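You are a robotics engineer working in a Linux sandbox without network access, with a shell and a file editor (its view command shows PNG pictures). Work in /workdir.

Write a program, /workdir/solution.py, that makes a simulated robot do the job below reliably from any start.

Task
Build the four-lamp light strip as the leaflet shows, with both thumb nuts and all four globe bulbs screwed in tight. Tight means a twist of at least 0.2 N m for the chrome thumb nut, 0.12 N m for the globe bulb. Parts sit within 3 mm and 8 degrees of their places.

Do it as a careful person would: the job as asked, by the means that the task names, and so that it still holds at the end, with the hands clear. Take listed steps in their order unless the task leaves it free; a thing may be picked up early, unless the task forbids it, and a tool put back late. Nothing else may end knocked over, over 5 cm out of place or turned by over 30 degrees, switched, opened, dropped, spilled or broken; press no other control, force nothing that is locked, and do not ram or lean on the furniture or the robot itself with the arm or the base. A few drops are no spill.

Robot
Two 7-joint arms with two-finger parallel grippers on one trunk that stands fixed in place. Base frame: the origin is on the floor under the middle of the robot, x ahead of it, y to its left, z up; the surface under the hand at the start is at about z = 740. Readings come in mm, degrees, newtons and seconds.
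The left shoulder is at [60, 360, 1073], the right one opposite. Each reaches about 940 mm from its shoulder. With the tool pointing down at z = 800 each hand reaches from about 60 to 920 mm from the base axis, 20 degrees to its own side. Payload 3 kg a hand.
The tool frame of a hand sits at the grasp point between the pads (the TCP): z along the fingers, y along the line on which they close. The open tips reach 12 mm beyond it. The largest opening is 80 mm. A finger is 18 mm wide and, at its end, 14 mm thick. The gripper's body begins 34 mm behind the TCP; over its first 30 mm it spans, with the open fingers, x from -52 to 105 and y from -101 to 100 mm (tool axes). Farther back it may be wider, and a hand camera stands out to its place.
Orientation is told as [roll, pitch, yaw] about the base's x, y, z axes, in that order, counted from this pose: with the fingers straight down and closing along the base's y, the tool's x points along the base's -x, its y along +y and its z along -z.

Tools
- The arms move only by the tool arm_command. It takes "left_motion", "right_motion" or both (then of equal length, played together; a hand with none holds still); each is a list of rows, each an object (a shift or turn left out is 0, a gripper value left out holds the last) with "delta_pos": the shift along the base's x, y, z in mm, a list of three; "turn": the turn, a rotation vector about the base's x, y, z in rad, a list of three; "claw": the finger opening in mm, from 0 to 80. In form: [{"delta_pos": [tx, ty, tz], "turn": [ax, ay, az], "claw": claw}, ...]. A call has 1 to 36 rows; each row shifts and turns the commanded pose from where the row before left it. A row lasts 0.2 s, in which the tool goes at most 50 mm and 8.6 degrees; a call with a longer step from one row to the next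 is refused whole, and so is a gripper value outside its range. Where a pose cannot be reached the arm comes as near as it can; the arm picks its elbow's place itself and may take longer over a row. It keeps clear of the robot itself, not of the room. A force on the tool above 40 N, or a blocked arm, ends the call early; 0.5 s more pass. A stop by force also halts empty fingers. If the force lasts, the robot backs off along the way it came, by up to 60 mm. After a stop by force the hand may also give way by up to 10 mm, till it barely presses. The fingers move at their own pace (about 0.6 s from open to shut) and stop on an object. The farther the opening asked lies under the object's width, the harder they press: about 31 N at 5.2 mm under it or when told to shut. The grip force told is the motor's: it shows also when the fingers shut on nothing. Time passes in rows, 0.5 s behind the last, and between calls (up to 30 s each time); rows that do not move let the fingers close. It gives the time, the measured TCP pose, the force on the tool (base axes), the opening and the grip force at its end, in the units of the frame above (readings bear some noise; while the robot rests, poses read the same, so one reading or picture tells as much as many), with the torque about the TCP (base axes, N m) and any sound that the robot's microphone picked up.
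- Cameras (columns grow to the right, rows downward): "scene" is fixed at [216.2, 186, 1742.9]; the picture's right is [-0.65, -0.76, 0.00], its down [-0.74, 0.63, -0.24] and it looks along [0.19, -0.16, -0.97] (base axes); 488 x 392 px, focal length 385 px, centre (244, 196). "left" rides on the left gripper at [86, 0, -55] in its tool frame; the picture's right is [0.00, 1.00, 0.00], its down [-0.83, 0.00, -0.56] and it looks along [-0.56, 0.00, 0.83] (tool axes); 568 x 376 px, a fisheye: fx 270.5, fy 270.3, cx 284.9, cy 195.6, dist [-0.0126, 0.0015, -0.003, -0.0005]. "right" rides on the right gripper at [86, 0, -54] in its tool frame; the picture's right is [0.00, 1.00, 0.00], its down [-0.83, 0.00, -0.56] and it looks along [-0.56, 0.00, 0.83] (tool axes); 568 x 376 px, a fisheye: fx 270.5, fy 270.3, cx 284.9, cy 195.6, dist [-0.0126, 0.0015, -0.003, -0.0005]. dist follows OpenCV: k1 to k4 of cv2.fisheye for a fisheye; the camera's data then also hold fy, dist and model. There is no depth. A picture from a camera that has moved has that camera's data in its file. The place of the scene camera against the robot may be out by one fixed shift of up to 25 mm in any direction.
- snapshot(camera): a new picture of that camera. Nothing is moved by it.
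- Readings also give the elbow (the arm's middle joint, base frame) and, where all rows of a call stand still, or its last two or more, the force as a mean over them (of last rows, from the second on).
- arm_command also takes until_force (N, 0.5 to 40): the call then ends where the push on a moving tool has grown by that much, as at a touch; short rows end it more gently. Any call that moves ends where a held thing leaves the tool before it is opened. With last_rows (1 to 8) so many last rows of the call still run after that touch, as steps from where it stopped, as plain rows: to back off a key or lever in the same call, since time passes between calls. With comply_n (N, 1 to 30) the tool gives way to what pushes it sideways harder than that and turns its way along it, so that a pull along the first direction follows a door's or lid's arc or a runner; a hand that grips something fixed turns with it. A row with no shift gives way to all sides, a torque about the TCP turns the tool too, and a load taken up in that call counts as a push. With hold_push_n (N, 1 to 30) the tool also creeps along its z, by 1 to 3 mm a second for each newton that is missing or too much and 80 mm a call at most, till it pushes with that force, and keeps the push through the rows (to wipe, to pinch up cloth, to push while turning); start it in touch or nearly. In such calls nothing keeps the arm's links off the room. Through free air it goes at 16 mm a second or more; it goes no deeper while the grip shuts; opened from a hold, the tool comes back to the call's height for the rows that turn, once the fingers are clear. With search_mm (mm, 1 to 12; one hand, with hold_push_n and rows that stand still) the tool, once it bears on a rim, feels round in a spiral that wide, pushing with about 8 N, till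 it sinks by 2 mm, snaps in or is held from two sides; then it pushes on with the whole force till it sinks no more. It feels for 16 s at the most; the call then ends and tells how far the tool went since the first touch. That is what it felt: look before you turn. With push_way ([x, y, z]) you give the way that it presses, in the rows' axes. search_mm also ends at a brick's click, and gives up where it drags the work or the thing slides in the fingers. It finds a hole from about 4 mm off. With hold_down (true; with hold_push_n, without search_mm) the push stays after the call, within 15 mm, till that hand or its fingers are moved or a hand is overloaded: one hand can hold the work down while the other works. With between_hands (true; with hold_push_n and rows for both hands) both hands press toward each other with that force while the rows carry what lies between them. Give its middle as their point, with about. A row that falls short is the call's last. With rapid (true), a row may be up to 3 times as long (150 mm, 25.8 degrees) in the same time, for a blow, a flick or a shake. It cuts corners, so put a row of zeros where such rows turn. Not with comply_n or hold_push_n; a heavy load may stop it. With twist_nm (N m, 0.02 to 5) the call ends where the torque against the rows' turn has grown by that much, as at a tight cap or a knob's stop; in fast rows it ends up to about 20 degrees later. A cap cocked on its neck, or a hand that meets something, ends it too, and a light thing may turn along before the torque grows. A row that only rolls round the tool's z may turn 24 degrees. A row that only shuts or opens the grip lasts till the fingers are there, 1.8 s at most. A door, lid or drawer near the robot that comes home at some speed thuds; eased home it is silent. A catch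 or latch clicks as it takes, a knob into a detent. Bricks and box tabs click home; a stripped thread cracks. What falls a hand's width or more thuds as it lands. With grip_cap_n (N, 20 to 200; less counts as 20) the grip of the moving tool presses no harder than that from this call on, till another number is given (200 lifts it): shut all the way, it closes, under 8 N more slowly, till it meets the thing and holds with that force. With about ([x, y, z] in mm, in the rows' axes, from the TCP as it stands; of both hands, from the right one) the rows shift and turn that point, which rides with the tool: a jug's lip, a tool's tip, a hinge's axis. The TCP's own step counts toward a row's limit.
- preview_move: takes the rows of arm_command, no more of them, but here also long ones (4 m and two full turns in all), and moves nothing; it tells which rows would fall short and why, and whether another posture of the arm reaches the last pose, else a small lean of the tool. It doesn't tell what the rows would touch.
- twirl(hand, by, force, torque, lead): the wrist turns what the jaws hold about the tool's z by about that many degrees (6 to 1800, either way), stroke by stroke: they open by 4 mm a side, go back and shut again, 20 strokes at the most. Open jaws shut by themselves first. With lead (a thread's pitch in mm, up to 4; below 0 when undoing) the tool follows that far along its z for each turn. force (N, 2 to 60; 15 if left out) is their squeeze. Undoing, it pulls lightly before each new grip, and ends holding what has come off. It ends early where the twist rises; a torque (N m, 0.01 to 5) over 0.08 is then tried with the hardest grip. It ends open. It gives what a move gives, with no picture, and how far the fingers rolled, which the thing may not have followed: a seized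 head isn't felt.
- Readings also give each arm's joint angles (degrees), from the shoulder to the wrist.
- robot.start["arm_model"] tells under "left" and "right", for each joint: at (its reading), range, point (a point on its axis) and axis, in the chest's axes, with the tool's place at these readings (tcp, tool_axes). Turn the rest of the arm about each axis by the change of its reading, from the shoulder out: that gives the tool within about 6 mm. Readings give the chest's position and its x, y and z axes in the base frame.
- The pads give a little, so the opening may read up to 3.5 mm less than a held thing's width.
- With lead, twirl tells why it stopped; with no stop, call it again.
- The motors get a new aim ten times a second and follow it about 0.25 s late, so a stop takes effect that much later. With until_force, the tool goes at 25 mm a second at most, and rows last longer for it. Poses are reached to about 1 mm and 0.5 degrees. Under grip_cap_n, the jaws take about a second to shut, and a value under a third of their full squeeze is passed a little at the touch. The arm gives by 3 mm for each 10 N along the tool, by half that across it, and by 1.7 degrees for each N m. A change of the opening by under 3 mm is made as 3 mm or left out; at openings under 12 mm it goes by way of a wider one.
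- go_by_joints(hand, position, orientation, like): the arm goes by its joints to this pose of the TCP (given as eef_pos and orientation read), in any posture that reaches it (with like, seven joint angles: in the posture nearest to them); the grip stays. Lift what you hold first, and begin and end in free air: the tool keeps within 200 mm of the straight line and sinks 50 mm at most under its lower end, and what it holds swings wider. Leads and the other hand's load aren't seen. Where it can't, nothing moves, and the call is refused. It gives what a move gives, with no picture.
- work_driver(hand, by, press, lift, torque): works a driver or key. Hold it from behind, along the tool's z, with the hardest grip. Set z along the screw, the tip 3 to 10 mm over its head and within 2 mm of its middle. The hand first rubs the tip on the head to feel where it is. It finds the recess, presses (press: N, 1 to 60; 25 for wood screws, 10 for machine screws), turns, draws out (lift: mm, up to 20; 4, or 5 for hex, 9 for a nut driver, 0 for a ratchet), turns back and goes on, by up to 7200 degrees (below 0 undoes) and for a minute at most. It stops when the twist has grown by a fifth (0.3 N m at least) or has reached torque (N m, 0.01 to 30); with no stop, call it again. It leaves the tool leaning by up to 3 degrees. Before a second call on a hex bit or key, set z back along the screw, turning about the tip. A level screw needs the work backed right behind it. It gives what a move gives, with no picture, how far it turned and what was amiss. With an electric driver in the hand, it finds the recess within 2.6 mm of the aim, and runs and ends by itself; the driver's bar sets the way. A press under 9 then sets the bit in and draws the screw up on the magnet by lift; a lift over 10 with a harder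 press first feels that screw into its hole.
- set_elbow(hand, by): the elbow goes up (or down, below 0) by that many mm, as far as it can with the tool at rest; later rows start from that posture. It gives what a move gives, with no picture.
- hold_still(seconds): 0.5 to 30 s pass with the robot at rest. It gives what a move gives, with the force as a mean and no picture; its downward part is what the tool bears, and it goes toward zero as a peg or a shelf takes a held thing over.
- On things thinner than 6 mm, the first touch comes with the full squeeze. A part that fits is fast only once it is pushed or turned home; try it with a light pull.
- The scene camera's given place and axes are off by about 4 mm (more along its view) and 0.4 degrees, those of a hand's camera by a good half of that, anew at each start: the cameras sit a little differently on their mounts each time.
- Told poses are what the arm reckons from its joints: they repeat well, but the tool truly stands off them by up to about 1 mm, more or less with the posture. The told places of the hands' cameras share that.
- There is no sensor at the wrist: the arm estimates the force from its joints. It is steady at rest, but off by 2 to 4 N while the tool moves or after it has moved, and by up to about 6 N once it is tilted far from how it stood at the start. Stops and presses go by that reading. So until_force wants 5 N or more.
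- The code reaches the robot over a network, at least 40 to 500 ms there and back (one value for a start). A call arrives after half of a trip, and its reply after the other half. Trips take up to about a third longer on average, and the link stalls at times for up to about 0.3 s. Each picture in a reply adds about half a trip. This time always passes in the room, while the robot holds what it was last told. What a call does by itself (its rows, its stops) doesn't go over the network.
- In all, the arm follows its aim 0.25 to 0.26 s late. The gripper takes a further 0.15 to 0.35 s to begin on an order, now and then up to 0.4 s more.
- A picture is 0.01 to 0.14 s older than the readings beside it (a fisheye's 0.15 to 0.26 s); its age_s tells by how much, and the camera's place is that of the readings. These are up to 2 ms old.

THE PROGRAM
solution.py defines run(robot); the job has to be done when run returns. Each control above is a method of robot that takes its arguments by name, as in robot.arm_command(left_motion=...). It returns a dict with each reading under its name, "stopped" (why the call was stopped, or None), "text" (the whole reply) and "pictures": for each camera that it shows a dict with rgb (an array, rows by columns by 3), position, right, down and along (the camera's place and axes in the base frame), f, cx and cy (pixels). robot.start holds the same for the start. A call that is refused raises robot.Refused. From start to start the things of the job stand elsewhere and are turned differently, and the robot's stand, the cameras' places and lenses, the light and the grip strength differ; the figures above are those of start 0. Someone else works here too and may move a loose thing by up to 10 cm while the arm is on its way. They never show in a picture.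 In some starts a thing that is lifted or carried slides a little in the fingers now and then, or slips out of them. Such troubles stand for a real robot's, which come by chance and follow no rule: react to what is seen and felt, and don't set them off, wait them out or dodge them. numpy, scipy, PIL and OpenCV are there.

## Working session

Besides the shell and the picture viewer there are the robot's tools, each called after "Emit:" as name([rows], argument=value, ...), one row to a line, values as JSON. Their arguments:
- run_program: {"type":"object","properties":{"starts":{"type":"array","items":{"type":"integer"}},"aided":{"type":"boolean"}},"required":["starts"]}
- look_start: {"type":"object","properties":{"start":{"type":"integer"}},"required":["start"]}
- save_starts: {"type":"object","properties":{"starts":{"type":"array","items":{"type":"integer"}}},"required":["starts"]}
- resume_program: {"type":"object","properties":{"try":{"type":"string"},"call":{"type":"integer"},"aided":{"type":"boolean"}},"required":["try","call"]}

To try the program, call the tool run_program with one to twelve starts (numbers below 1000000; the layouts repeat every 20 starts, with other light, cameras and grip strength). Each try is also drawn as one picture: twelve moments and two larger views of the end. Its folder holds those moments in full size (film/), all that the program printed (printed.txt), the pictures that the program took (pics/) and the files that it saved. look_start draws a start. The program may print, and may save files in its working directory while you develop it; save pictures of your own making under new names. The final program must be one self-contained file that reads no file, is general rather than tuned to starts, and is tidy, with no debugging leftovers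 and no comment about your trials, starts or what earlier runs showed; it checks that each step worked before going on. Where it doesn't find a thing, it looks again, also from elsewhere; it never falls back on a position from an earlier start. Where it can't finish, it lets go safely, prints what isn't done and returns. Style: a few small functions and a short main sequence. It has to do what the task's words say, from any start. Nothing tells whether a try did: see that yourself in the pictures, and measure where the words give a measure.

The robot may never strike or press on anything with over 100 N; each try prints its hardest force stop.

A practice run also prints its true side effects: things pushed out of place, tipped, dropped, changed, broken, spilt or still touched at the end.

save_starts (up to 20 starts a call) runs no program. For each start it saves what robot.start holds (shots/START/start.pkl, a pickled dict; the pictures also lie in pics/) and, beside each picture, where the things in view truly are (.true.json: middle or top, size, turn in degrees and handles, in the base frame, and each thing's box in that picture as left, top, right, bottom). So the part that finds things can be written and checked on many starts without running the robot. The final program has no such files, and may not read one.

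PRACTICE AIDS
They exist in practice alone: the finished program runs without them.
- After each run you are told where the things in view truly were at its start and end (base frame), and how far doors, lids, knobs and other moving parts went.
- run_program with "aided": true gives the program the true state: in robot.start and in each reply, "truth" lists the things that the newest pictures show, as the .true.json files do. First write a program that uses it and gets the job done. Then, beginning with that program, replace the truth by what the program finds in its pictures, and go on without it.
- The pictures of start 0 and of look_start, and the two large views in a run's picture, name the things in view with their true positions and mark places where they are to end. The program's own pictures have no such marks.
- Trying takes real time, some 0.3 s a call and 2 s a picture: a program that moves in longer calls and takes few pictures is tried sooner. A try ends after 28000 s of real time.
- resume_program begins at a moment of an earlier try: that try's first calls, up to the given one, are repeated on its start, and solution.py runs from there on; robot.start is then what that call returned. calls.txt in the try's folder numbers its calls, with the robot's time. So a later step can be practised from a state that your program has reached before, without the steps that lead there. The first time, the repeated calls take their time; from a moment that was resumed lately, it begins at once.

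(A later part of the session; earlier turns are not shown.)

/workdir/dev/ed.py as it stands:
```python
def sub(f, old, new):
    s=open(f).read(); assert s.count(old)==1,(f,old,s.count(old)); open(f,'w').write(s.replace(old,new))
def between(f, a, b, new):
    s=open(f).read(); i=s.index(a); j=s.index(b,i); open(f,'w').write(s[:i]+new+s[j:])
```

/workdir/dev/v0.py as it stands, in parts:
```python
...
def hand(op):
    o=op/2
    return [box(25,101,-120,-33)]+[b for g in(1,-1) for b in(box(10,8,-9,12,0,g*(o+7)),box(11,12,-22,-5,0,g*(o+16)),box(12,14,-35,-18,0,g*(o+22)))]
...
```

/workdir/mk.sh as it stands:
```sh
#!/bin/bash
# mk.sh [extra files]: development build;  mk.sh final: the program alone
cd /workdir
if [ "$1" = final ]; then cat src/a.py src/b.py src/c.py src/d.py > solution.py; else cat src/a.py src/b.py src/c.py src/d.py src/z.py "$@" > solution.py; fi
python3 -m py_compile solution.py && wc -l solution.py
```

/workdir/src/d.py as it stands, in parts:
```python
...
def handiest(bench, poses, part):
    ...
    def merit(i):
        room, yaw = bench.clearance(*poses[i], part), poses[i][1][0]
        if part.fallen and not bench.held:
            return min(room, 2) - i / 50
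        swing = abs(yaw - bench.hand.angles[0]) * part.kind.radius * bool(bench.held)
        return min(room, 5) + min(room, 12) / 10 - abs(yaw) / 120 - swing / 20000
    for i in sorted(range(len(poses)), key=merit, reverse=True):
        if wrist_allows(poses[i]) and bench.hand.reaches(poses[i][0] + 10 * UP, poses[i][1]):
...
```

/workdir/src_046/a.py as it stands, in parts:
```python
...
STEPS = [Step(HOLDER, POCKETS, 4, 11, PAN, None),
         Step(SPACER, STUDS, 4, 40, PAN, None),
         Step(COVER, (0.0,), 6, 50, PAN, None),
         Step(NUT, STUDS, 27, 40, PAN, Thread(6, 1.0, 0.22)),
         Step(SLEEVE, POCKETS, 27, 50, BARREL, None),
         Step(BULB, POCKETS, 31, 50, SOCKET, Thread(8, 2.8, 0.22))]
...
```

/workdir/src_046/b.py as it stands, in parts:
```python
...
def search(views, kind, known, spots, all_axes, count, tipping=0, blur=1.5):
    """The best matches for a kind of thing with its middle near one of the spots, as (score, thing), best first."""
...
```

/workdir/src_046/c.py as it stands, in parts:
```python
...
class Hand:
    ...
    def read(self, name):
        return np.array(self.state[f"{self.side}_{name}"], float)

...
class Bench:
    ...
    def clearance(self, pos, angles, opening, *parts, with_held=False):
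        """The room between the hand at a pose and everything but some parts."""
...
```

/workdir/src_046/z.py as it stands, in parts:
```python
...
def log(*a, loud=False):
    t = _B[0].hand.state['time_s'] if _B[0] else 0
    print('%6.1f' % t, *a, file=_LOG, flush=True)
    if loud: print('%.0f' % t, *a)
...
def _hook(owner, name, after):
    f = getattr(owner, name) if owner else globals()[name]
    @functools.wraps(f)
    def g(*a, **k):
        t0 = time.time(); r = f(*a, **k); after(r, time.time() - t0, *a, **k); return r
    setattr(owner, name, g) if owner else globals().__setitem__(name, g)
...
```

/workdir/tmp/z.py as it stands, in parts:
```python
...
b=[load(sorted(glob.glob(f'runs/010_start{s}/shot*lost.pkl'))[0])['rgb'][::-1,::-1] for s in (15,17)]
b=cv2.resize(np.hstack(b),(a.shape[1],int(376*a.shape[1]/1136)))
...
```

Emit:
run_program(starts=[100,101,102,103,104,105,106,107,108,109])

```text
start 100: the program ran to its end; ended at 1256 s after 405 calls; force stops 0; side effects: none; picture: runs/046_start100/film.png
truly, at the start (base frame, mm): porcelain lampholder middle [333.0, 220.0, 775.0], turned -90.0 degrees; brass lamp sleeve middle [397.0, 222.0, 764.0], turned -90.0 degrees; porcelain lampholder middle [333.0, 155.0, 775.0], turned -90.0 degrees; brass lamp sleeve middle [397.0, 155.0, 764.0], turned -90.0 degrees; porcelain lampholder middle [333.0, -55.0, 775.0], turned -90.0 degrees; brass lamp sleeve middle [397.0, -55.0, 764.0], turned -90.0 degrees; porcelain lampholder middle [333.0, -120.0, 775.0], turned -90.0 degrees; brass lamp sleeve middle [397.0, -122.0, 764.0], turned -90.0 degrees; black spacer middle [333.0, 85.0, 762.0], turned -90.0 degrees; black spacer middle [333.0, 15.0, 762.0], turned -90.0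 degrees; chrome lamp cover middle [573.0, 50.0, 762.0], turned -90.0 degrees; chrome thumb nut middle [397.0, 85.0, 761.0], turned -90.0 degrees; chrome thumb nut middle [397.0, 15.0, 761.0], turned -90.0 degrees; globe bulb middle [335.0, 295.0, 789.0], turned -90.0 degrees; globe bulb middle [419.0, 295.0, 789.0], turned -90.0 degrees; globe bulb middle [335.0, -195.0, 789.0], turned -90.0 degrees
truly, at the end (base frame, mm): porcelain lampholder middle [485.0, 207.0, 779.0], turned 179.0 degrees; brass lamp sleeve middle [486.0, 207.0, 791.0], turned -60.0 degrees; porcelain lampholder middle [485.0, 102.0, 779.0], turned -91.0 degrees; brass lamp sleeve middle [484.0, 102.0, 791.0], turned -76.0 degrees; porcelain lampholder middle [484.0, -3.0, 779.0], turned -92.0 degrees; brass lamp sleeve middle [484.0, -3.0, 791.0], turned -74.0 degrees; porcelain lampholder middle [484.0, -108.0, 779.0], turned -2.0 degrees; brass lamp sleeve middle [484.0, -108.0, 791.0], turned -2.0 degrees; chrome lamp cover middle [485.0, 50.0, 768.0], turned -91.0 degrees; chrome thumb nut middle [485.0, 155.0, 788.0], turned -81.0 degrees; chrome thumb nut middle [484.0, -55.0, 788.0], turned -134.0 degrees; globe bulb middle [485.0, 207.0, 820.0], turned -90.0 degrees; globe bulb middle [485.0, 102.0, 820.0], turned -90.0 degrees; globe bulb middle [484.0, -108.0, 820.0], turned -91.0 degrees; globe bulb middle [484.0, -3.0, 820.0], turned -92.0 degrees; lamp parts board middle [455.0, 50.0, 755.0], turned -90.0 degrees

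start 101: the program ran to its end; ended at 1258 s after 429 calls; force stops 0; side effects: none; picture: runs/046_start101/film.png
truly, at the start (base frame, mm): porcelain lampholder middle [333.0, 220.0, 775.0], turned -90.0 degrees; brass lamp sleeve middle [397.0, 222.0, 764.0], turned -90.0 degrees; porcelain lampholder middle [333.0, 155.0, 775.0], turned -90.0 degrees; brass lamp sleeve middle [397.0, 155.0, 764.0], turned -90.0 degrees; porcelain lampholder middle [333.0, -55.0, 775.0], turned -90.0 degrees; brass lamp sleeve middle [397.0, -55.0, 764.0], turned -90.0 degrees; porcelain lampholder middle [333.0, -120.0, 775.0], turned -90.0 degrees; brass lamp sleeve middle [397.0, -122.0, 764.0], turned -90.0 degrees; black spacer middle [333.0, 85.0, 762.0], turned -90.0 degrees; black spacer middle [333.0, 15.0, 762.0], turned -90.0 degrees; chrome lamp cover middle [573.0, 50.0, 762.0], turned -90.0 degrees; chrome thumb nut middle [397.0, 85.0, 761.0], turned -90.0 degrees; chrome thumb nut middle [397.0, 15.0, 761.0], turned -90.0 degrees; globe bulb middle [335.0, 295.0, 789.0], turned -90.0 degrees; globe bulb middle [419.0, 295.0, 789.0], turned -90.0 degrees; globe bulb middle [335.0, -195.0, 789.0], turned -90.0 degrees
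truly, at the end (base frame, mm): porcelain lampholder middle [485.0, 208.0, 779.0], turned 179.0 degrees; brass lamp sleeve middle [485.0, 207.0, 791.0], turned -61.0 degrees; porcelain lampholder middle [485.0, 103.0, 779.0], turned -91.0 degrees; brass lamp sleeve middle [485.0, 102.0, 791.0], turned -90.0 degrees; porcelain lampholder middle [484.0, -2.0, 779.0], turned -91.0 degrees; brass lamp sleeve middle [484.0, -2.0, 791.0], turned -150.0 degrees; porcelain lampholder middle [484.0, -107.0, 779.0], turned -2.0 degrees; brass lamp sleeve middle [484.0, -107.0, 791.0], turned 40.0 degrees; chrome lamp cover middle [485.0, 50.0, 768.0], turned -90.0 degrees; chrome thumb nut middle [485.0, 155.0, 788.0], turned -83.0 degrees; chrome thumb nut middle [484.0, -55.0, 788.0], turned -128.0 degrees; globe bulb middle [485.0, 208.0, 820.0], turned -91.0 degrees; globe bulb middle [485.0, 103.0, 820.0], turned -91.0 degrees; globe bulb middle [484.0, -107.0, 820.0], turned -93.0 degrees; globe bulb middle [484.0, -2.0, 820.0], turned -91.0 degrees; lamp parts board middle [455.0, 50.0, 755.0], turned -90.0 degrees
86 FOUND AGAIN lampholder [356.2  -34.72 751.07] yaw 92.18 tilt 0.0 
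773 FOUND AGAIN sleeve [ 483.53 -107.21  778.05] yaw -1.09 tilt 0.0

start 102: the program ran to its end; ended at 1299 s after 425 calls; force stops 0; side effects: none; picture: runs/046_start102/film.png
truly, at the start (base frame, mm): porcelain lampholder middle [333.0, 220.0, 775.0], turned -90.0 degrees; brass lamp sleeve middle [397.0, 222.0, 764.0], turned -90.0 degrees; porcelain lampholder middle [333.0, 155.0, 775.0], turned -90.0 degrees; brass lamp sleeve middle [397.0, 155.0, 764.0], turned -90.0 degrees; porcelain lampholder middle [333.0, -55.0, 775.0], turned -90.0 degrees; brass lamp sleeve middle [397.0, -55.0, 764.0], turned -90.0 degrees; porcelain lampholder middle [333.0, -120.0, 775.0], turned -90.0 degrees; brass lamp sleeve middle [397.0, -122.0, 764.0], turned -90.0 degrees; black spacer middle [333.0, 85.0, 762.0], turned -90.0 degrees; black spacer middle [333.0, 15.0, 762.0], turned -90.0 degrees; chrome lamp cover middle [573.0, 50.0, 762.0], turned -90.0 degrees; chrome thumb nut middle [397.0, 85.0, 761.0], turned -90.0 degrees; chrome thumb nut middle [397.0, 15.0, 761.0], turned -90.0 degrees; globe bulb middle [335.0, 295.0, 789.0], turned -90.0 degrees; globe bulb middle [419.0, 295.0, 789.0], turned -90.0 degrees; globe bulb middle [335.0, -195.0, 789.0], turned -90.0 degrees
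truly, at the end (base frame, mm): porcelain lampholder middle [485.0, 207.0, 779.0], turned 179.0 degrees; brass lamp sleeve middle [485.0, 207.0, 791.0], turned -64.0 degrees; porcelain lampholder middle [485.0, 102.0, 779.0], turned -91.0 degrees; brass lamp sleeve middle [485.0, 102.0, 791.0], turned -145.0 degrees; porcelain lampholder middle [485.0, -2.0, 779.0], turned -90.0 degrees; brass lamp sleeve middle [484.0, -3.0, 791.0], turned -81.0 degrees; porcelain lampholder middle [484.0, -108.0, 779.0], turned -2.0 degrees; brass lamp sleeve middle [484.0, -108.0, 791.0], turned -11.0 degrees; chrome lamp cover middle [484.0, 49.0, 768.0], turned -90.0 degrees; chrome thumb nut middle [485.0, 155.0, 788.0], turned -83.0 degrees; chrome thumb nut middle [484.0, -55.0, 788.0], turned -127.0 degrees; globe bulb middle [485.0, 207.0, 820.0], turned -91.0 degrees; globe bulb middle [485.0, 102.0, 820.0], turned -90.0 degrees; globe bulb middle [484.0, -108.0, 820.0], turned -93.0 degrees; globe bulb middle [485.0, -2.0, 820.0], turned -91.0 degrees; lamp parts board middle [455.0, 50.0, 755.0], turned -90.0 degrees

start 103: the program ran to its end; ended at 1386 s after 430 calls; force stops 0; side effects: none; picture: runs/046_start103/film.png
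truly, at the start (base frame, mm): porcelain lampholder middle [333.0, 220.0, 775.0], turned -90.0 degrees; brass lamp sleeve middle [397.0, 222.0, 764.0], turned -90.0 degrees; porcelain lampholder middle [333.0, 155.0, 775.0], turned -90.0 degrees; brass lamp sleeve middle [397.0, 155.0, 764.0], turned -90.0 degrees; porcelain lampholder middle [333.0, -55.0, 775.0], turned -90.0 degrees; brass lamp sleeve middle [397.0, -55.0, 764.0], turned -90.0 degrees; porcelain lampholder middle [333.0, -120.0, 775.0], turned -90.0 degrees; brass lamp sleeve middle [397.0, -122.0, 764.0], turned -90.0 degrees; black spacer middle [333.0, 85.0, 762.0], turned -90.0 degrees; black spacer middle [333.0, 15.0, 762.0], turned -90.0 degrees; chrome lamp cover middle [573.0, 50.0, 762.0], turned -90.0 degrees; chrome thumb nut middle [397.0, 85.0, 761.0], turned -90.0 degrees; chrome thumb nut middle [397.0, 15.0, 761.0], turned -90.0 degrees; globe bulb middle [335.0, 295.0, 789.0], turned -90.0 degrees; globe bulb middle [419.0, 295.0, 789.0], turned -90.0 degrees; globe bulb middle [335.0, -195.0, 789.0], turned -90.0 degrees
truly, at the end (base frame, mm): porcelain lampholder middle [485.0, 208.0, 779.0], turned 179.0 degrees; brass lamp sleeve middle [486.0, 208.0, 791.0], turned -66.0 degrees; porcelain lampholder middle [485.0, 103.0, 779.0], turned -91.0 degrees; brass lamp sleeve middle [485.0, 103.0, 791.0], turned -145.0 degrees; porcelain lampholder middle [485.0, -2.0, 779.0], turned -92.0 degrees; brass lamp sleeve middle [484.0, -2.0, 791.0], turned -81.0 degrees; porcelain lampholder middle [484.0, -107.0, 779.0], turned -2.0 degrees; brass lamp sleeve middle [484.0, -108.0, 791.0], turned -7.0 degrees; chrome lamp cover middle [485.0, 51.0, 768.0], turned -91.0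 degrees; chrome thumb nut middle [485.0, 155.0, 788.0], turned -84.0 degrees; chrome thumb nut middle [484.0, -55.0, 788.0], turned -130.0 degrees; globe bulb middle [485.0, 208.0, 820.0], turned -90.0 degrees; globe bulb middle [485.0, 103.0, 820.0], turned -90.0 degrees; globe bulb middle [484.0, -107.0, 820.0], turned -92.0 degrees; globe bulb middle [485.0, -2.0, 820.0], turned -93.0 degrees; lamp parts board middle [455.0, 50.0, 755.0], turned -90.0 degrees

start 104: the program ran to its end; ended at 1262 s after 422 calls; force stops 0; side effects: none; picture: runs/046_start104/film.png
truly, at the start (base frame, mm): porcelain lampholder middle [333.0, 220.0, 775.0], turned -90.0 degrees; brass lamp sleeve middle [397.0, 222.0, 764.0], turned -90.0 degrees; porcelain lampholder middle [333.0, 155.0, 775.0], turned -90.0 degrees; brass lamp sleeve middle [397.0, 155.0, 764.0], turned -90.0 degrees; porcelain lampholder middle [333.0, -55.0, 775.0], turned -90.0 degrees; brass lamp sleeve middle [397.0, -55.0, 764.0], turned -90.0 degrees; porcelain lampholder middle [333.0, -120.0, 775.0], turned -90.0 degrees; brass lamp sleeve middle [397.0, -122.0, 764.0], turned -90.0 degrees; black spacer middle [333.0, 85.0, 762.0], turned -90.0 degrees; black spacer middle [333.0, 15.0, 762.0], turned -90.0 degrees; chrome lamp cover middle [573.0, 50.0, 762.0], turned -90.0 degrees; chrome thumb nut middle [397.0, 85.0, 761.0], turned -90.0 degrees; chrome thumb nut middle [397.0, 15.0, 761.0], turned -90.0 degrees; globe bulb middle [335.0, 295.0, 789.0], turned -90.0 degrees; globe bulb middle [419.0, 295.0, 789.0], turned -90.0 degrees; globe bulb middle [335.0, -195.0, 789.0], turned -90.0 degrees
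truly, at the end (base frame, mm): porcelain lampholder middle [485.0, 208.0, 779.0], turned 179.0 degrees; brass lamp sleeve middle [486.0, 208.0, 791.0], turned -70.0 degrees; porcelain lampholder middle [485.0, 103.0, 779.0], turned -90.0 degrees; brass lamp sleeve middle [485.0, 103.0, 791.0], turned -144.0 degrees; porcelain lampholder middle [484.0, -2.0, 779.0], turned -92.0 degrees; brass lamp sleeve middle [484.0, -2.0, 791.0], turned -81.0 degrees; porcelain lampholder middle [484.0, -107.0, 779.0], turned -2.0 degrees; brass lamp sleeve middle [484.0, -107.0, 791.0], turned -10.0 degrees; chrome lamp cover middle [485.0, 50.0, 768.0], turned -90.0 degrees; chrome thumb nut middle [485.0, 156.0, 788.0], turned -86.0 degrees; chrome thumb nut middle [484.0, -54.0, 788.0], turned -130.0 degrees; globe bulb middle [485.0, 208.0, 820.0], turned -91.0 degrees; globe bulb middle [485.0, 103.0, 820.0], turned -91.0 degrees; globe bulb middle [484.0, -107.0, 820.0], turned -92.0 degrees; globe bulb middle [484.0, -2.0, 820.0], turned -92.0 degrees; lamp parts board middle [454.0, 50.0, 755.0], turned -90.0 degrees
270 FOUND AGAIN cover [484.83  49.57 757.61] yaw 89.99 tilt 0.0

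start 105: the program ran to its end; ended at 1292 s after 437 calls; force stops 0; side effects: none; picture: runs/046_start105/film.png
truly, at the start (base frame, mm): porcelain lampholder middle [333.0, 220.0, 775.0], turned -90.0 degrees; brass lamp sleeve middle [397.0, 222.0, 764.0], turned -90.0 degrees; porcelain lampholder middle [333.0, 155.0, 775.0], turned -90.0 degrees; brass lamp sleeve middle [397.0, 155.0, 764.0], turned -90.0 degrees; porcelain lampholder middle [333.0, -55.0, 775.0], turned -90.0 degrees; brass lamp sleeve middle [397.0, -55.0, 764.0], turned -90.0 degrees; porcelain lampholder middle [333.0, -120.0, 775.0], turned -90.0 degrees; brass lamp sleeve middle [397.0, -122.0, 764.0], turned -90.0 degrees; black spacer middle [333.0, 85.0, 762.0], turned -90.0 degrees; black spacer middle [333.0, 15.0, 762.0], turned -90.0 degrees; chrome lamp cover middle [573.0, 50.0, 762.0], turned -90.0 degrees; chrome thumb nut middle [397.0, 85.0, 761.0], turned -90.0 degrees; chrome thumb nut middle [397.0, 15.0, 761.0], turned -90.0 degrees; globe bulb middle [335.0, 295.0, 789.0], turned -90.0 degrees; globe bulb middle [419.0, 295.0, 789.0], turned -90.0 degrees; globe bulb middle [335.0, -195.0, 789.0], turned -90.0 degrees
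truly, at the end (base frame, mm): porcelain lampholder middle [485.0, 208.0, 779.0], turned 180.0 degrees; brass lamp sleeve middle [486.0, 208.0, 791.0], turned -61.0 degrees; porcelain lampholder middle [485.0, 103.0, 779.0], turned -92.0 degrees; brass lamp sleeve middle [486.0, 102.0, 791.0], turned -76.0 degrees; porcelain lampholder middle [484.0, -2.0, 779.0], turned -92.0 degrees; brass lamp sleeve middle [485.0, -2.0, 791.0], turned -88.0 degrees; porcelain lampholder middle [484.0, -107.0, 779.0], turned -1.0 degrees; brass lamp sleeve middle [484.0, -107.0, 791.0], turned 1.0 degrees; chrome lamp cover middle [484.0, 50.0, 768.0], turned -91.0 degrees; chrome thumb nut middle [485.0, 155.0, 788.0], turned -82.0 degrees; chrome thumb nut middle [484.0, -55.0, 788.0], turned -133.0 degrees; globe bulb middle [485.0, 208.0, 820.0], turned -90.0 degrees; globe bulb middle [485.0, 103.0, 820.0], turned -92.0 degrees; globe bulb middle [484.0, -107.0, 820.0], turned -92.0 degrees; globe bulb middle [484.0, -2.0, 820.0], turned -92.0 degrees; lamp back pan middle [485.0, 50.0, 772.0], turned -90.0 degrees
140   reply [ 333.  -119.9  830.7] 0.0 stopped in row 4 (left hand): the held thing left the tool; the commanded pose is now the measured one
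151 FOUND AGAIN lampholder [ 333.64 -121.19  751.  ] yaw 87.25 tilt 0.0

start 106: the program ran to its end; ended at 1254 s after 438 calls; force stops 0; side effects: none; picture: runs/046_start106/film.png
truly, at the start (base frame, mm): porcelain lampholder middle [333.0, 220.0, 775.0], turned -90.0 degrees; brass lamp sleeve middle [397.0, 222.0, 764.0], turned -90.0 degrees; porcelain lampholder middle [333.0, 155.0, 775.0], turned -90.0 degrees; brass lamp sleeve middle [397.0, 155.0, 764.0], turned -90.0 degrees; porcelain lampholder middle [333.0, -55.0, 775.0], turned -90.0 degrees; brass lamp sleeve middle [397.0, -55.0, 764.0], turned -90.0 degrees; porcelain lampholder middle [333.0, -120.0, 775.0], turned -90.0 degrees; brass lamp sleeve middle [397.0, -122.0, 764.0], turned -90.0 degrees; black spacer middle [333.0, 85.0, 762.0], turned -90.0 degrees; black spacer middle [333.0, 15.0, 762.0], turned -90.0 degrees; chrome lamp cover middle [573.0, 50.0, 762.0], turned -90.0 degrees; chrome thumb nut middle [397.0, 85.0, 761.0], turned -90.0 degrees; chrome thumb nut middle [397.0, 15.0, 761.0], turned -90.0 degrees; globe bulb middle [335.0, 295.0, 789.0], turned -90.0 degrees; globe bulb middle [419.0, 295.0, 789.0], turned -90.0 degrees; globe bulb middle [335.0, -195.0, 789.0], turned -90.0 degrees
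truly, at the end (base frame, mm): porcelain lampholder middle [485.0, 208.0, 779.0], turned 179.0 degrees; brass lamp sleeve middle [486.0, 207.0, 791.0], turned -51.0 degrees; porcelain lampholder middle [485.0, 103.0, 779.0], turned -91.0 degrees; brass lamp sleeve middle [485.0, 102.0, 791.0], turned -75.0 degrees; porcelain lampholder middle [484.0, -3.0, 779.0], turned -91.0 degrees; brass lamp sleeve middle [485.0, -3.0, 791.0], turned -74.0 degrees; porcelain lampholder middle [484.0, -107.0, 779.0], turned -2.0 degrees; brass lamp sleeve middle [484.0, -108.0, 791.0], turned -9.0 degrees; chrome lamp cover middle [485.0, 50.0, 768.0], turned -90.0 degrees; chrome thumb nut middle [485.0, 155.0, 788.0], turned -84.0 degrees; chrome thumb nut middle [484.0, -55.0, 788.0], turned -128.0 degrees; globe bulb middle [485.0, 208.0, 820.0], turned -91.0 degrees; globe bulb middle [485.0, 103.0, 820.0], turned -91.0 degrees; globe bulb middle [484.0, -107.0, 820.0], turned -92.0 degrees; globe bulb middle [484.0, -3.0, 820.0], turned -91.0 degrees; lamp parts board middle [455.0, 50.0, 755.0], turned -90.0 degrees
659   reply [396.8 -54.6 837.7] 21.0 stopped in row 7 (left hand): the held thing left the tool; the commanded pose is now the measured one
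669 FOUND AGAIN sleeve [397.93 -54.31 750.82] yaw 20.82 tilt 0.0

start 107: the program ran to its end; ended at 1371 s after 421 calls; force stops 0; side effects: none; picture: runs/046_start107/film.png
truly, at the start (base frame, mm): porcelain lampholder middle [333.0, 220.0, 775.0], turned -90.0 degrees; brass lamp sleeve middle [397.0, 222.0, 764.0], turned -90.0 degrees; porcelain lampholder middle [333.0, 155.0, 775.0], turned -90.0 degrees; brass lamp sleeve middle [397.0, 155.0, 764.0], turned -90.0 degrees; porcelain lampholder middle [333.0, -55.0, 775.0], turned -90.0 degrees; brass lamp sleeve middle [397.0, -55.0, 764.0], turned -90.0 degrees; porcelain lampholder middle [333.0, -120.0, 775.0], turned -90.0 degrees; brass lamp sleeve middle [397.0, -122.0, 764.0], turned -90.0 degrees; black spacer middle [333.0, 85.0, 762.0], turned -90.0 degrees; black spacer middle [333.0, 15.0, 762.0], turned -90.0 degrees; chrome lamp cover middle [573.0, 50.0, 762.0], turned -90.0 degrees; chrome thumb nut middle [397.0, 85.0, 761.0], turned -90.0 degrees; chrome thumb nut middle [397.0, 15.0, 761.0], turned -90.0 degrees; globe bulb middle [335.0, 295.0, 789.0], turned -90.0 degrees; globe bulb middle [419.0, 295.0, 789.0], turned -90.0 degrees; globe bulb middle [335.0, -195.0, 789.0], turned -90.0 degrees
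truly, at the end (base frame, mm): porcelain lampholder middle [485.0, 207.0, 779.0], turned 179.0 degrees; brass lamp sleeve middle [486.0, 207.0, 791.0], turned -61.0 degrees; porcelain lampholder middle [485.0, 102.0, 779.0], turned -91.0 degrees; brass lamp sleeve middle [485.0, 102.0, 791.0], turned -90.0 degrees; porcelain lampholder middle [484.0, -3.0, 779.0], turned -92.0 degrees; brass lamp sleeve middle [484.0, -3.0, 791.0], turned -94.0 degrees; porcelain lampholder middle [484.0, -108.0, 779.0], turned -1.0 degrees; brass lamp sleeve middle [483.0, -108.0, 791.0], turned -2.0 degrees; chrome lamp cover middle [484.0, 50.0, 768.0], turned -90.0 degrees; chrome thumb nut middle [485.0, 155.0, 788.0], turned -51.0 degrees; chrome thumb nut middle [484.0, -55.0, 788.0], turned -131.0 degrees; globe bulb middle [485.0, 207.0, 820.0], turned -92.0 degrees; globe bulb middle [485.0, 102.0, 820.0], turned -93.0 degrees; globe bulb middle [484.0, -108.0, 820.0], turned -92.0 degrees; globe bulb middle [484.0, -3.0, 820.0], turned -92.0 degrees; lamp parts board middle [455.0, 50.0, 755.0], turned -90.0 degrees
534 FOUND AGAIN thumb nut [323.08  44.28 750.55] yaw 0.33 tilt 0.0

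start 108: the program ran to its end; ended at 1377 s after 410 calls; force stops 0; side effects: none; picture: runs/046_start108/film.png
truly, at the start (base frame, mm): porcelain lampholder middle [333.0, 220.0, 775.0], turned -90.0 degrees; brass lamp sleeve middle [397.0, 222.0, 764.0], turned -90.0 degrees; porcelain lampholder middle [333.0, 155.0, 775.0], turned -90.0 degrees; brass lamp sleeve middle [397.0, 155.0, 764.0], turned -90.0 degrees; porcelain lampholder middle [333.0, -55.0, 775.0], turned -90.0 degrees; brass lamp sleeve middle [397.0, -55.0, 764.0], turned -90.0 degrees; porcelain lampholder middle [333.0, -120.0, 775.0], turned -90.0 degrees; brass lamp sleeve middle [397.0, -122.0, 764.0], turned -90.0 degrees; black spacer middle [333.0, 85.0, 762.0], turned -90.0 degrees; black spacer middle [333.0, 15.0, 762.0], turned -90.0 degrees; chrome lamp cover middle [573.0, 50.0, 762.0], turned -90.0 degrees; chrome thumb nut middle [397.0, 85.0, 761.0], turned -90.0 degrees; chrome thumb nut middle [397.0, 15.0, 761.0], turned -90.0 degrees; globe bulb middle [335.0, 295.0, 789.0], turned -90.0 degrees; globe bulb middle [419.0, 295.0, 789.0], turned -90.0 degrees; globe bulb middle [335.0, -195.0, 789.0], turned -90.0 degrees
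truly, at the end (base frame, mm): porcelain lampholder middle [486.0, 208.0, 779.0], turned 179.0 degrees; brass lamp sleeve middle [486.0, 208.0, 791.0], turned -69.0 degrees; porcelain lampholder middle [485.0, 103.0, 779.0], turned -91.0 degrees; brass lamp sleeve middle [486.0, 103.0, 791.0], turned -69.0 degrees; porcelain lampholder middle [485.0, -2.0, 779.0], turned -92.0 degrees; brass lamp sleeve middle [486.0, -2.0, 791.0], turned -82.0 degrees; porcelain lampholder middle [485.0, -106.0, 779.0], turned -1.0 degrees; brass lamp sleeve middle [484.0, -106.0, 791.0], turned -10.0 degrees; chrome lamp cover middle [485.0, 50.0, 768.0], turned -91.0 degrees; chrome thumb nut middle [485.0, 156.0, 788.0], turned -83.0 degrees; chrome thumb nut middle [485.0, -54.0, 788.0], turned -126.0 degrees; globe bulb middle [486.0, 208.0, 820.0], turned -91.0 degrees; globe bulb middle [485.0, 103.0, 820.0], turned -92.0 degrees; globe bulb middle [485.0, -106.0, 820.0], turned -91.0 degrees; globe bulb middle [485.0, -2.0, 820.0], turned -91.0 degrees; lamp parts board middle [455.0, 50.0, 755.0], turned -90.0 degrees

start 109: the program ran to its end; ended at 1388 s after 428 calls; force stops 0; side effects: none; picture: runs/046_start109/film.png
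truly, at the start (base frame, mm): porcelain lampholder middle [333.0, 220.0, 775.0], turned -90.0 degrees; brass lamp sleeve middle [397.0, 222.0, 764.0], turned -90.0 degrees; porcelain lampholder middle [333.0, 155.0, 775.0], turned -90.0 degrees; brass lamp sleeve middle [397.0, 155.0, 764.0], turned -90.0 degrees; porcelain lampholder middle [333.0, -55.0, 775.0], turned -90.0 degrees; brass lamp sleeve middle [397.0, -55.0, 764.0], turned -90.0 degrees; porcelain lampholder middle [333.0, -120.0, 775.0], turned -90.0 degrees; brass lamp sleeve middle [397.0, -122.0, 764.0], turned -90.0 degrees; black spacer middle [333.0, 85.0, 762.0], turned -90.0 degrees; black spacer middle [333.0, 15.0, 762.0], turned -90.0 degrees; chrome lamp cover middle [573.0, 50.0, 762.0], turned -90.0 degrees; chrome thumb nut middle [397.0, 85.0, 761.0], turned -90.0 degrees; chrome thumb nut middle [397.0, 15.0, 761.0], turned -90.0 degrees; globe bulb middle [335.0, 295.0, 789.0], turned -90.0 degrees; globe bulb middle [419.0, 295.0, 789.0], turned -90.0 degrees; globe bulb middle [335.0, -195.0, 789.0], turned -90.0 degrees
truly, at the end (base frame, mm): porcelain lampholder middle [484.0, 208.0, 779.0], turned 179.0 degrees; brass lamp sleeve middle [484.0, 208.0, 791.0], turned -47.0 degrees; porcelain lampholder middle [485.0, 103.0, 779.0], turned -91.0 degrees; brass lamp sleeve middle [484.0, 103.0, 791.0], turned -74.0 degrees; porcelain lampholder middle [485.0, -2.0, 779.0], turned -91.0 degrees; brass lamp sleeve middle [485.0, -3.0, 791.0], turned -89.0 degrees; porcelain lampholder middle [485.0, -107.0, 779.0], turned -1.0 degrees; brass lamp sleeve middle [484.0, -107.0, 791.0], turned -3.0 degrees; chrome lamp cover middle [484.0, 50.0, 768.0], turned -90.0 degrees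; chrome thumb nut middle [485.0, 155.0, 788.0], turned 80.0 degrees; chrome thumb nut middle [485.0, -55.0, 788.0], turned -127.0 degrees; globe bulb middle [484.0, 208.0, 820.0], turned -92.0 degrees; globe bulb middle [485.0, 103.0, 820.0], turned -90.0 degrees; globe bulb middle [485.0, -107.0, 820.0], turned -92.0 degrees; globe bulb middle [485.0, -2.0, 820.0], turned -91.0 degrees; lamp parts board middle [455.0, 50.0, 755.0], turned -90.0 degrees
134 FOUND AGAIN lampholder [354.53 114.57 751.32] yaw 91.29 tilt 0.0
```

```bash
cd /workdir; for s in 109 108; do echo == $s; awk '/DONE cover/{p=1} /DONE sleeve/{p=0} p' runs/046_start$s/log.txt | grep -E "lower|twirl|nip|TIGHT|hold|inserted|measure" | cut -c1-330; done; ls runs/046_start109
```

```text
== 109
 371.6   measure True thumb nut [396.91  14.55 751.32] yaw 0.13 tilt 0.0 [0.54 1.  ] 
 375.0   measure True thumb nut [396.72  14.65 751.32] yaw 0.13 tilt 0.0 [0.53 1.  ] 
 379.5   lower 766.3 True [396.2  15.6 765.9] F [-3.3  1.2 -2.1] 
 381.2   hold 23.5 [ 0.02  0.   14.78]
 392.8   lower 796.8 False [485.1 -55.3 799.1] F [-1.   0.2 -2.1] stopped in row 9 (left hand): the force on the tool changed by as much as was asked; the commanded pose now li
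 392.8   inserted True
 456.2   twirl (1170.0, False) [484.8 -55.  795.4] [-0.6  0.2 88.2] [-271.8    0.2   -0.6] fingers rolled: 1170.0 | strokes: 7
 533.8   twirl (984.0, True) [484.9 -54.  793.7] [  0.    0.9 -93.9] [-93.9   0.9   0. ] fingers rolled: 984.0 | strokes: 8 | stopped: the twist at the wrist rose to the torque asked for
 556.4   nip True
 558.9 TIGHT real 389s
 566.4   measure True thumb nut [396.61  85.   751.32] yaw -0.97 tilt 0.0 [0.53 1.  ] 
 569.8   measure True thumb nut [396.65  85.04 751.32] yaw -0.97 tilt 0.0 [0.53 1.  ] 
 574.2   lower 766.3 True [396.6  85.2 766.7] F [-1.7  1.  -0.9] 
 575.7   hold 23.5 [-0.06  0.   15.58]
 586.1   lower 797.4 False [485.5 154.3 800.4] F [-1.8  0.9 -0.8] stopped in row 9 (left hand): the force on the tool changed by as much as was asked; the commanded pose now li
 586.1   inserted True
 649.1   twirl (1160.0, False) [484.9 155.3 796.1] [-0.4  0.1 99.9] [-260.1    0.1   -0.4] fingers rolled: 1160.0 | strokes: 7
 720.5   twirl (1100.0, False) [485.  155.7 793.7] [ 0.1 -0.3 98.9] [-261.1   -0.3    0.1] fingers rolled: 1100.0 | strokes: 7
 743.0   twirl (93.0, True) [485.2 156.2 793.2] [  -0.2    0.1 -110.8] [-110.8    0.1   -0.2] fingers rolled: 93.0 | strokes: 3 | stopped: the twist at the wrist rose to the torque asked for
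 766.1   nip True
 768.5 TIGHT real 422s
 776.3   sight lampholder [485.44  -2.92 755.32] yaw 0.45 tilt 0.0 
 781.3   measure True sleeve [397.09 -55.26 751.32] yaw -0.14 tilt 0.0 [0.66 1.  ] 
 784.6   measure True sleeve [397.11 -55.28 751.32] yaw -0.14 tilt 0.0 [0.64 1.  ] 
 789.1   lower 771.3 True [397.9 -55.7 771.3] F [-3.6  0.6 -1.5] 
 791.1   hold 32.0 [ 0.6  -0.   20.18]
 802.5   lower 796.0 True [485.8  -3.  798.3] F [-2.1  2.1  3.8] 
 802.5   inserted True
 806.7   measure True sleeve [485.32  -3.78 778.32] yaw -0.14 tilt 0.0 [0.62 0.82] 
== 108
 329.2   measure True thumb nut [396.77  15.38 749.84] yaw -0.28 tilt 0.0 [0.52 1.  ] 
 332.8   measure True thumb nut [396.78  15.55 749.84] yaw -0.28 tilt 0.0 [0.41 1.  ] 
 337.6   lower 764.8 True [396.7  15.8 765.2] F [ 0.  -1.   3.8] 
 339.7   hold 22.7 [ 0.09 -0.   15.07]
 352.2   lower 795.7 False [484.7 -54.9 797.4] F [-2.1 -1.5  3.6] stopped in row 9 (left hand): the force on the tool changed by as much as was asked; the commanded pose now li
 352.2   inserted True
 417.0   twirl (1170.0, False) [484.5 -54.4 794.8] [-0.4  0.4 89.8] [-270.2    0.4   -0.4] fingers rolled: 1170.0 | strokes: 7
 497.3   twirl (998.0, True) [484.2 -54.8 794.7] [   0.     0.2 -137.4] [-137.4    0.2    0. ] fingers rolled: 998.0 | strokes: 8 | stopped: the twist at the wrist rose to the torque asked for
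 522.4   nip True
 524.9 TIGHT real 424s
 532.7   measure True thumb nut [396.87  85.2  749.84] yaw -0.23 tilt 0.0 [0.51 1.  ] 
 536.2   measure True thumb nut [396.57  85.32 749.84] yaw -0.23 tilt 0.0 [0.57 1.  ] 
 540.9   lower 764.8 True [396.5  85.7 765.4] F [-1.   0.8  3.8] 
 542.9   hold 22.7 [-0.28  0.   15.67]
 553.4   lower 795.9 False [484.8 155.2 804.8] F [-1.8  0.8  2.5] stopped in row 8 (left hand): the force on the tool changed by as much as was asked; the commanded pose now li
 554.9   lower 795.9 False [484.6 155.2 804.2] F [-2.4  0.8  2.5] stopped in row 3 (left hand): the force on the tool changed by as much as was asked; the commanded pose now li
 562.5   lower 795.7 False [484.8 156.  798.3] F [-0.7 -1.7  3.7] stopped in row 9 (left hand): the force on the tool changed by as much as was asked; the commanded pose now li
 562.5   inserted True
 626.7   twirl (1160.0, False) [484.4 155.8 795.1] [  0.    0.3 100. ] [-260.     0.3   -0. ] fingers rolled: 1160.0 | strokes: 7
 707.4   twirl (1033.0, True) [484.4 155.9 794. ] [   0.    -0.2 -138. ] [-138.    -0.2    0. ] fingers rolled: 1033.0 | strokes: 8 | stopped: the twist at the wrist rose to the torque asked for
 732.6   nip True
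 735.2 TIGHT real 404s
 743.1   sight lampholder [485.26  -1.78 753.84] yaw -0.71 tilt 0.0 
 748.4   measure True sleeve [397.28 -54.3  749.84] yaw 0.48 tilt 0.0 [0.65 1.  ] 
 751.9   measure True sleeve [397.44 -54.47 749.84] yaw 0.48 tilt 0.0 [0.61 1.  ] 
 756.8   lower 769.8 True [397.9 -54.4 769.9] F [-1.7 -1.4  5. ] 
 758.8   hold 31.0 [ 0.47 -0.   20.26]
 770.9   lower 793.9 False [486.3  -1.3 796.7] F [-2.5  0.1  3.6] stopped in row 14 (left hand): the force on the tool changed by as much as was asked; the commanded pose now l
 770.9   inserted True
 774.8   measure True sleeve [486.28  -1.59 776.84] yaw -0.26 tilt 0.0 [0.62 0.82] 
calls.txt
film
film.png
log.txt
pics
printed.txt
solution.py
v000.pkl
v001.pkl
v002.pkl
v003.pkl
v004.pkl
v005.pkl
v006.pkl
v007.pkl
v008.pkl
v009.pkl
v010.pkl
v011.pkl
v012.pkl
v013.pkl
v014.pkl
v015.pkl
v016.pkl
v017.pkl
v018.pkl
v019.pkl
v020.pkl
v021.pkl
v022.pkl
v023.pkl
v024.pkl
v025.pkl
v026.pkl
v027.pkl
v028.pkl
v029.pkl
v030.pkl
v031.pkl
v032.pkl
v033.pkl
v034.pkl
v035.pkl
v036.pkl
v037.pkl
v038.pkl
v039.pkl
v040.pkl
v041.pkl
v042.pkl
v043.pkl
v044.pkl
v045.pkl
v046.pkl
v047.pkl
v048.pkl
v049.pkl
v050.pkl
v051.pkl
v052.pkl
v053.pkl
v054.pkl
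v055.pkl
v056.pkl
v057.pkl
v058.pkl
v059.pkl
v060.pkl
v061.pkl
v062.pkl
v063.pkl
v064.pkl
v065.pkl
v066.pkl
v067.pkl
v068.pkl
v069.pkl
v070.pkl
v071.pkl
v072.pkl
v073.pkl
v074.pkl
v075.pkl
v076.pkl
v077.pkl
v078.pkl
v079.pkl
v080.pkl
v081.pkl
v082.pkl
v083.pkl
```

```bash
cd /workdir; python3 - <<'E'
import glob,re,collections
import numpy as np
tries=collections.defaultdict(list); ev=collections.defaultdict(list); rolled=collections.defaultdict(list); nips=[]
for f in sorted(glob.glob('runs/046_*/log.txt')):
    g=0; r=0; last=None
    for l in open(f):
        if '  grasp ' in l: g+=1
        m=re.search(r'DONE (\D+) ',l)
        if m: last=m[1]; tries[last].append(g); g=0
        m=re.search(r'measure (True|False) ([a-z ]+) \[.*tilt \S+ \[\s*(\S+)',l)
        if m: ev[m[2]].append((float(m[3]),m[1],f[14:17],l[:6]))
        m=re.search(r'twirl \((\S+),',l)
        if m: r+=float(m[1])
        if 'TIGHT' in l: rolled[last].append(int(r)); r=0
        if '  nip ' in l: nips.append(l.split()[-1])
for k,v in tries.items(): print(k,collections.Counter(v))
for k,v in ev.items(): print(k,sorted(v)[:5])
for k,v in rolled.items(): print(k,sorted(v))
print(collections.Counter(nips))
E
for f in runs/046_*/log.txt; do grep "  search" $f | head -7 | python3 -c "
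import sys,re
print([min(map(float,re.findall(r\"\('(\d\.\d\d)'\",l))) for l in sys.stdin])"; done
```

```text
lampholder Counter({1: 38, 2: 1, 3: 1})
spacer Counter({1: 19, 2: 1})
cover Counter({1: 10})
thumb nut Counter({1: 18, 4: 1, 2: 1})
sleeve Counter({1: 37, 2: 2, 4: 1})
bulb Counter({1: 40})
lampholder [(-0.0, 'False', '101', '  76.7'), (-0.0, 'False', '109', ' 120.9'), (0.55, 'True', '107', ' 120.5'), (0.56, 'True', '106', ' 102.4'), (0.6, 'True', '100', ' 110.3')]
spacer [(0.7, 'True', '103', ' 249.1'), (0.72, 'True', '104', ' 205.4'), (0.73, 'True', '109', ' 301.8'), (0.74, 'True', '100', ' 225.8'), (0.74, 'True', '106', ' 178.7')]
cover [(0.49, 'True', '100', ' 282.3'), (0.49, 'True', '104', ' 257.7'), (0.51, 'True', '108', ' 321.1'), (0.53, 'True', '107', ' 310.9'), (0.54, 'True', '101', ' 298.3')]
thumb nut [(-0.0, 'False', '107', ' 520.8'), (0.41, 'True', '108', ' 332.8'), (0.44, 'True', '107', ' 554.1'), (0.47, 'True', '104', ' 298.7'), (0.47, 'True', '106', ' 273.8')]
sleeve [(0.35, 'True', '101', ' 763.6'), (0.48, 'True', '103', ' 839.0'), (0.5, 'True', '105', ' 841.9'), (0.52, 'True', '107', ' 894.9'), (0.53, 'True', '100', ' 744.6')]
bulb [(0.7, 'True', '108', '1266.4'), (0.72, 'True', '100', ' 924.3'), (0.72, 'True', '103', '1274.7'), (0.73, 'True', '104', '1147.6'), (0.73, 'True', '107', '1026.4')]
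thumb nut [2143, 2143, 2154, 2155, 2155, 2155, 2162, 2167, 2167, 2167, 2168, 2168, 2168, 2168, 2175, 2175, 2186, 2193, 2209, 2353]
bulb [1042, 1043, 1049, 1058, 1058, 1058, 1058, 1059, 1059, 1059, 1067, 1067, 1067, 1067, 1067, 1067, 1067, 1067, 1067, 1068, 1071, 1071, 1076, 1077, 1077, 1077, 1077, 1077, 1077, 1077, 1077, 1077, 1077, 1077, 1077, 1077, 1077, 1078, 1078, 1078]
Counter({'True': 20})
[0.6, 0.72, 0.56, 0.65, 0.54, 0.76, 0.54]
[0.6, 0.73, 0.56, 0.68, 0.56, 0.78, 0.61]
[0.63, 0.72, 0.58, 0.65, 0.51, 0.77, 0.57]
[0.58, 0.67, 0.56, 0.6, 0.51, 0.74, 0.53]
[0.56, 0.7, 0.56, 0.63, 0.52, 0.74, 0.56]
[0.59, 0.72, 0.56, 0.67, 0.52, 0.76, 0.62]
[0.6, 0.75, 0.56, 0.67, 0.58, 0.8, 0.57]
[0.61, 0.73, 0.56, 0.68, 0.55, 0.78, 0.55]
[0.6, 0.76, 0.57, 0.68, 0.57, 0.78, 0.56]
[0.6, 0.74, 0.56, 0.67, 0.53, 0.76, 0.6]
```

View /workdir/runs/046_start109/film.png

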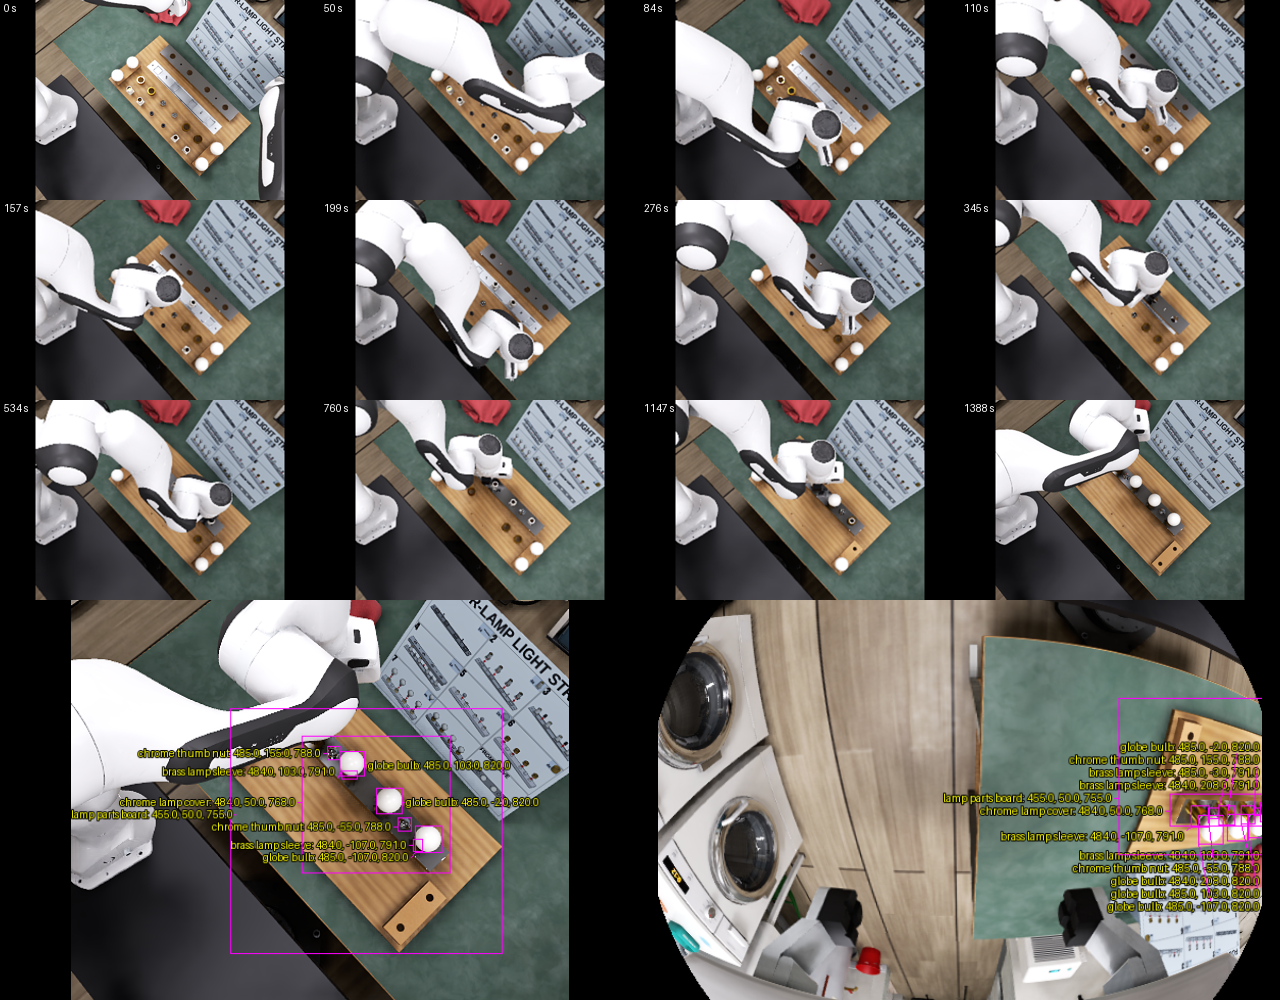

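```bash
cd /workdir; python3 - <<'E'
exec(open('dev/ed.py').read())
D='src/d.py'
sub(D,'''        swing = abs(yaw - bench.hand.angles[0]) * part.kind.radius * bool(bench.held)
        return min(room, 5) + min(room, 12) / 10 - abs(yaw) / 120 - swing / 20000
''','''        swing = abs(yaw - bench.hand.angles[0]) * bool(bench.held and part.kind.period)
        return min(room, 5) + min(room, 12) / 10 - abs(yaw) / 120 - swing / 50
''')
E
cat > dev/e_first.py <<'E'
del STEPS[3:]
_hook(None, 'handiest', lambda r, dt, b, P, p: log('  handiest', r, P[r], '%.1f' % b.clearance(*P[r], p)))
E
./mk.sh dev/e_first.py
```

```text
1207 solution.py
```

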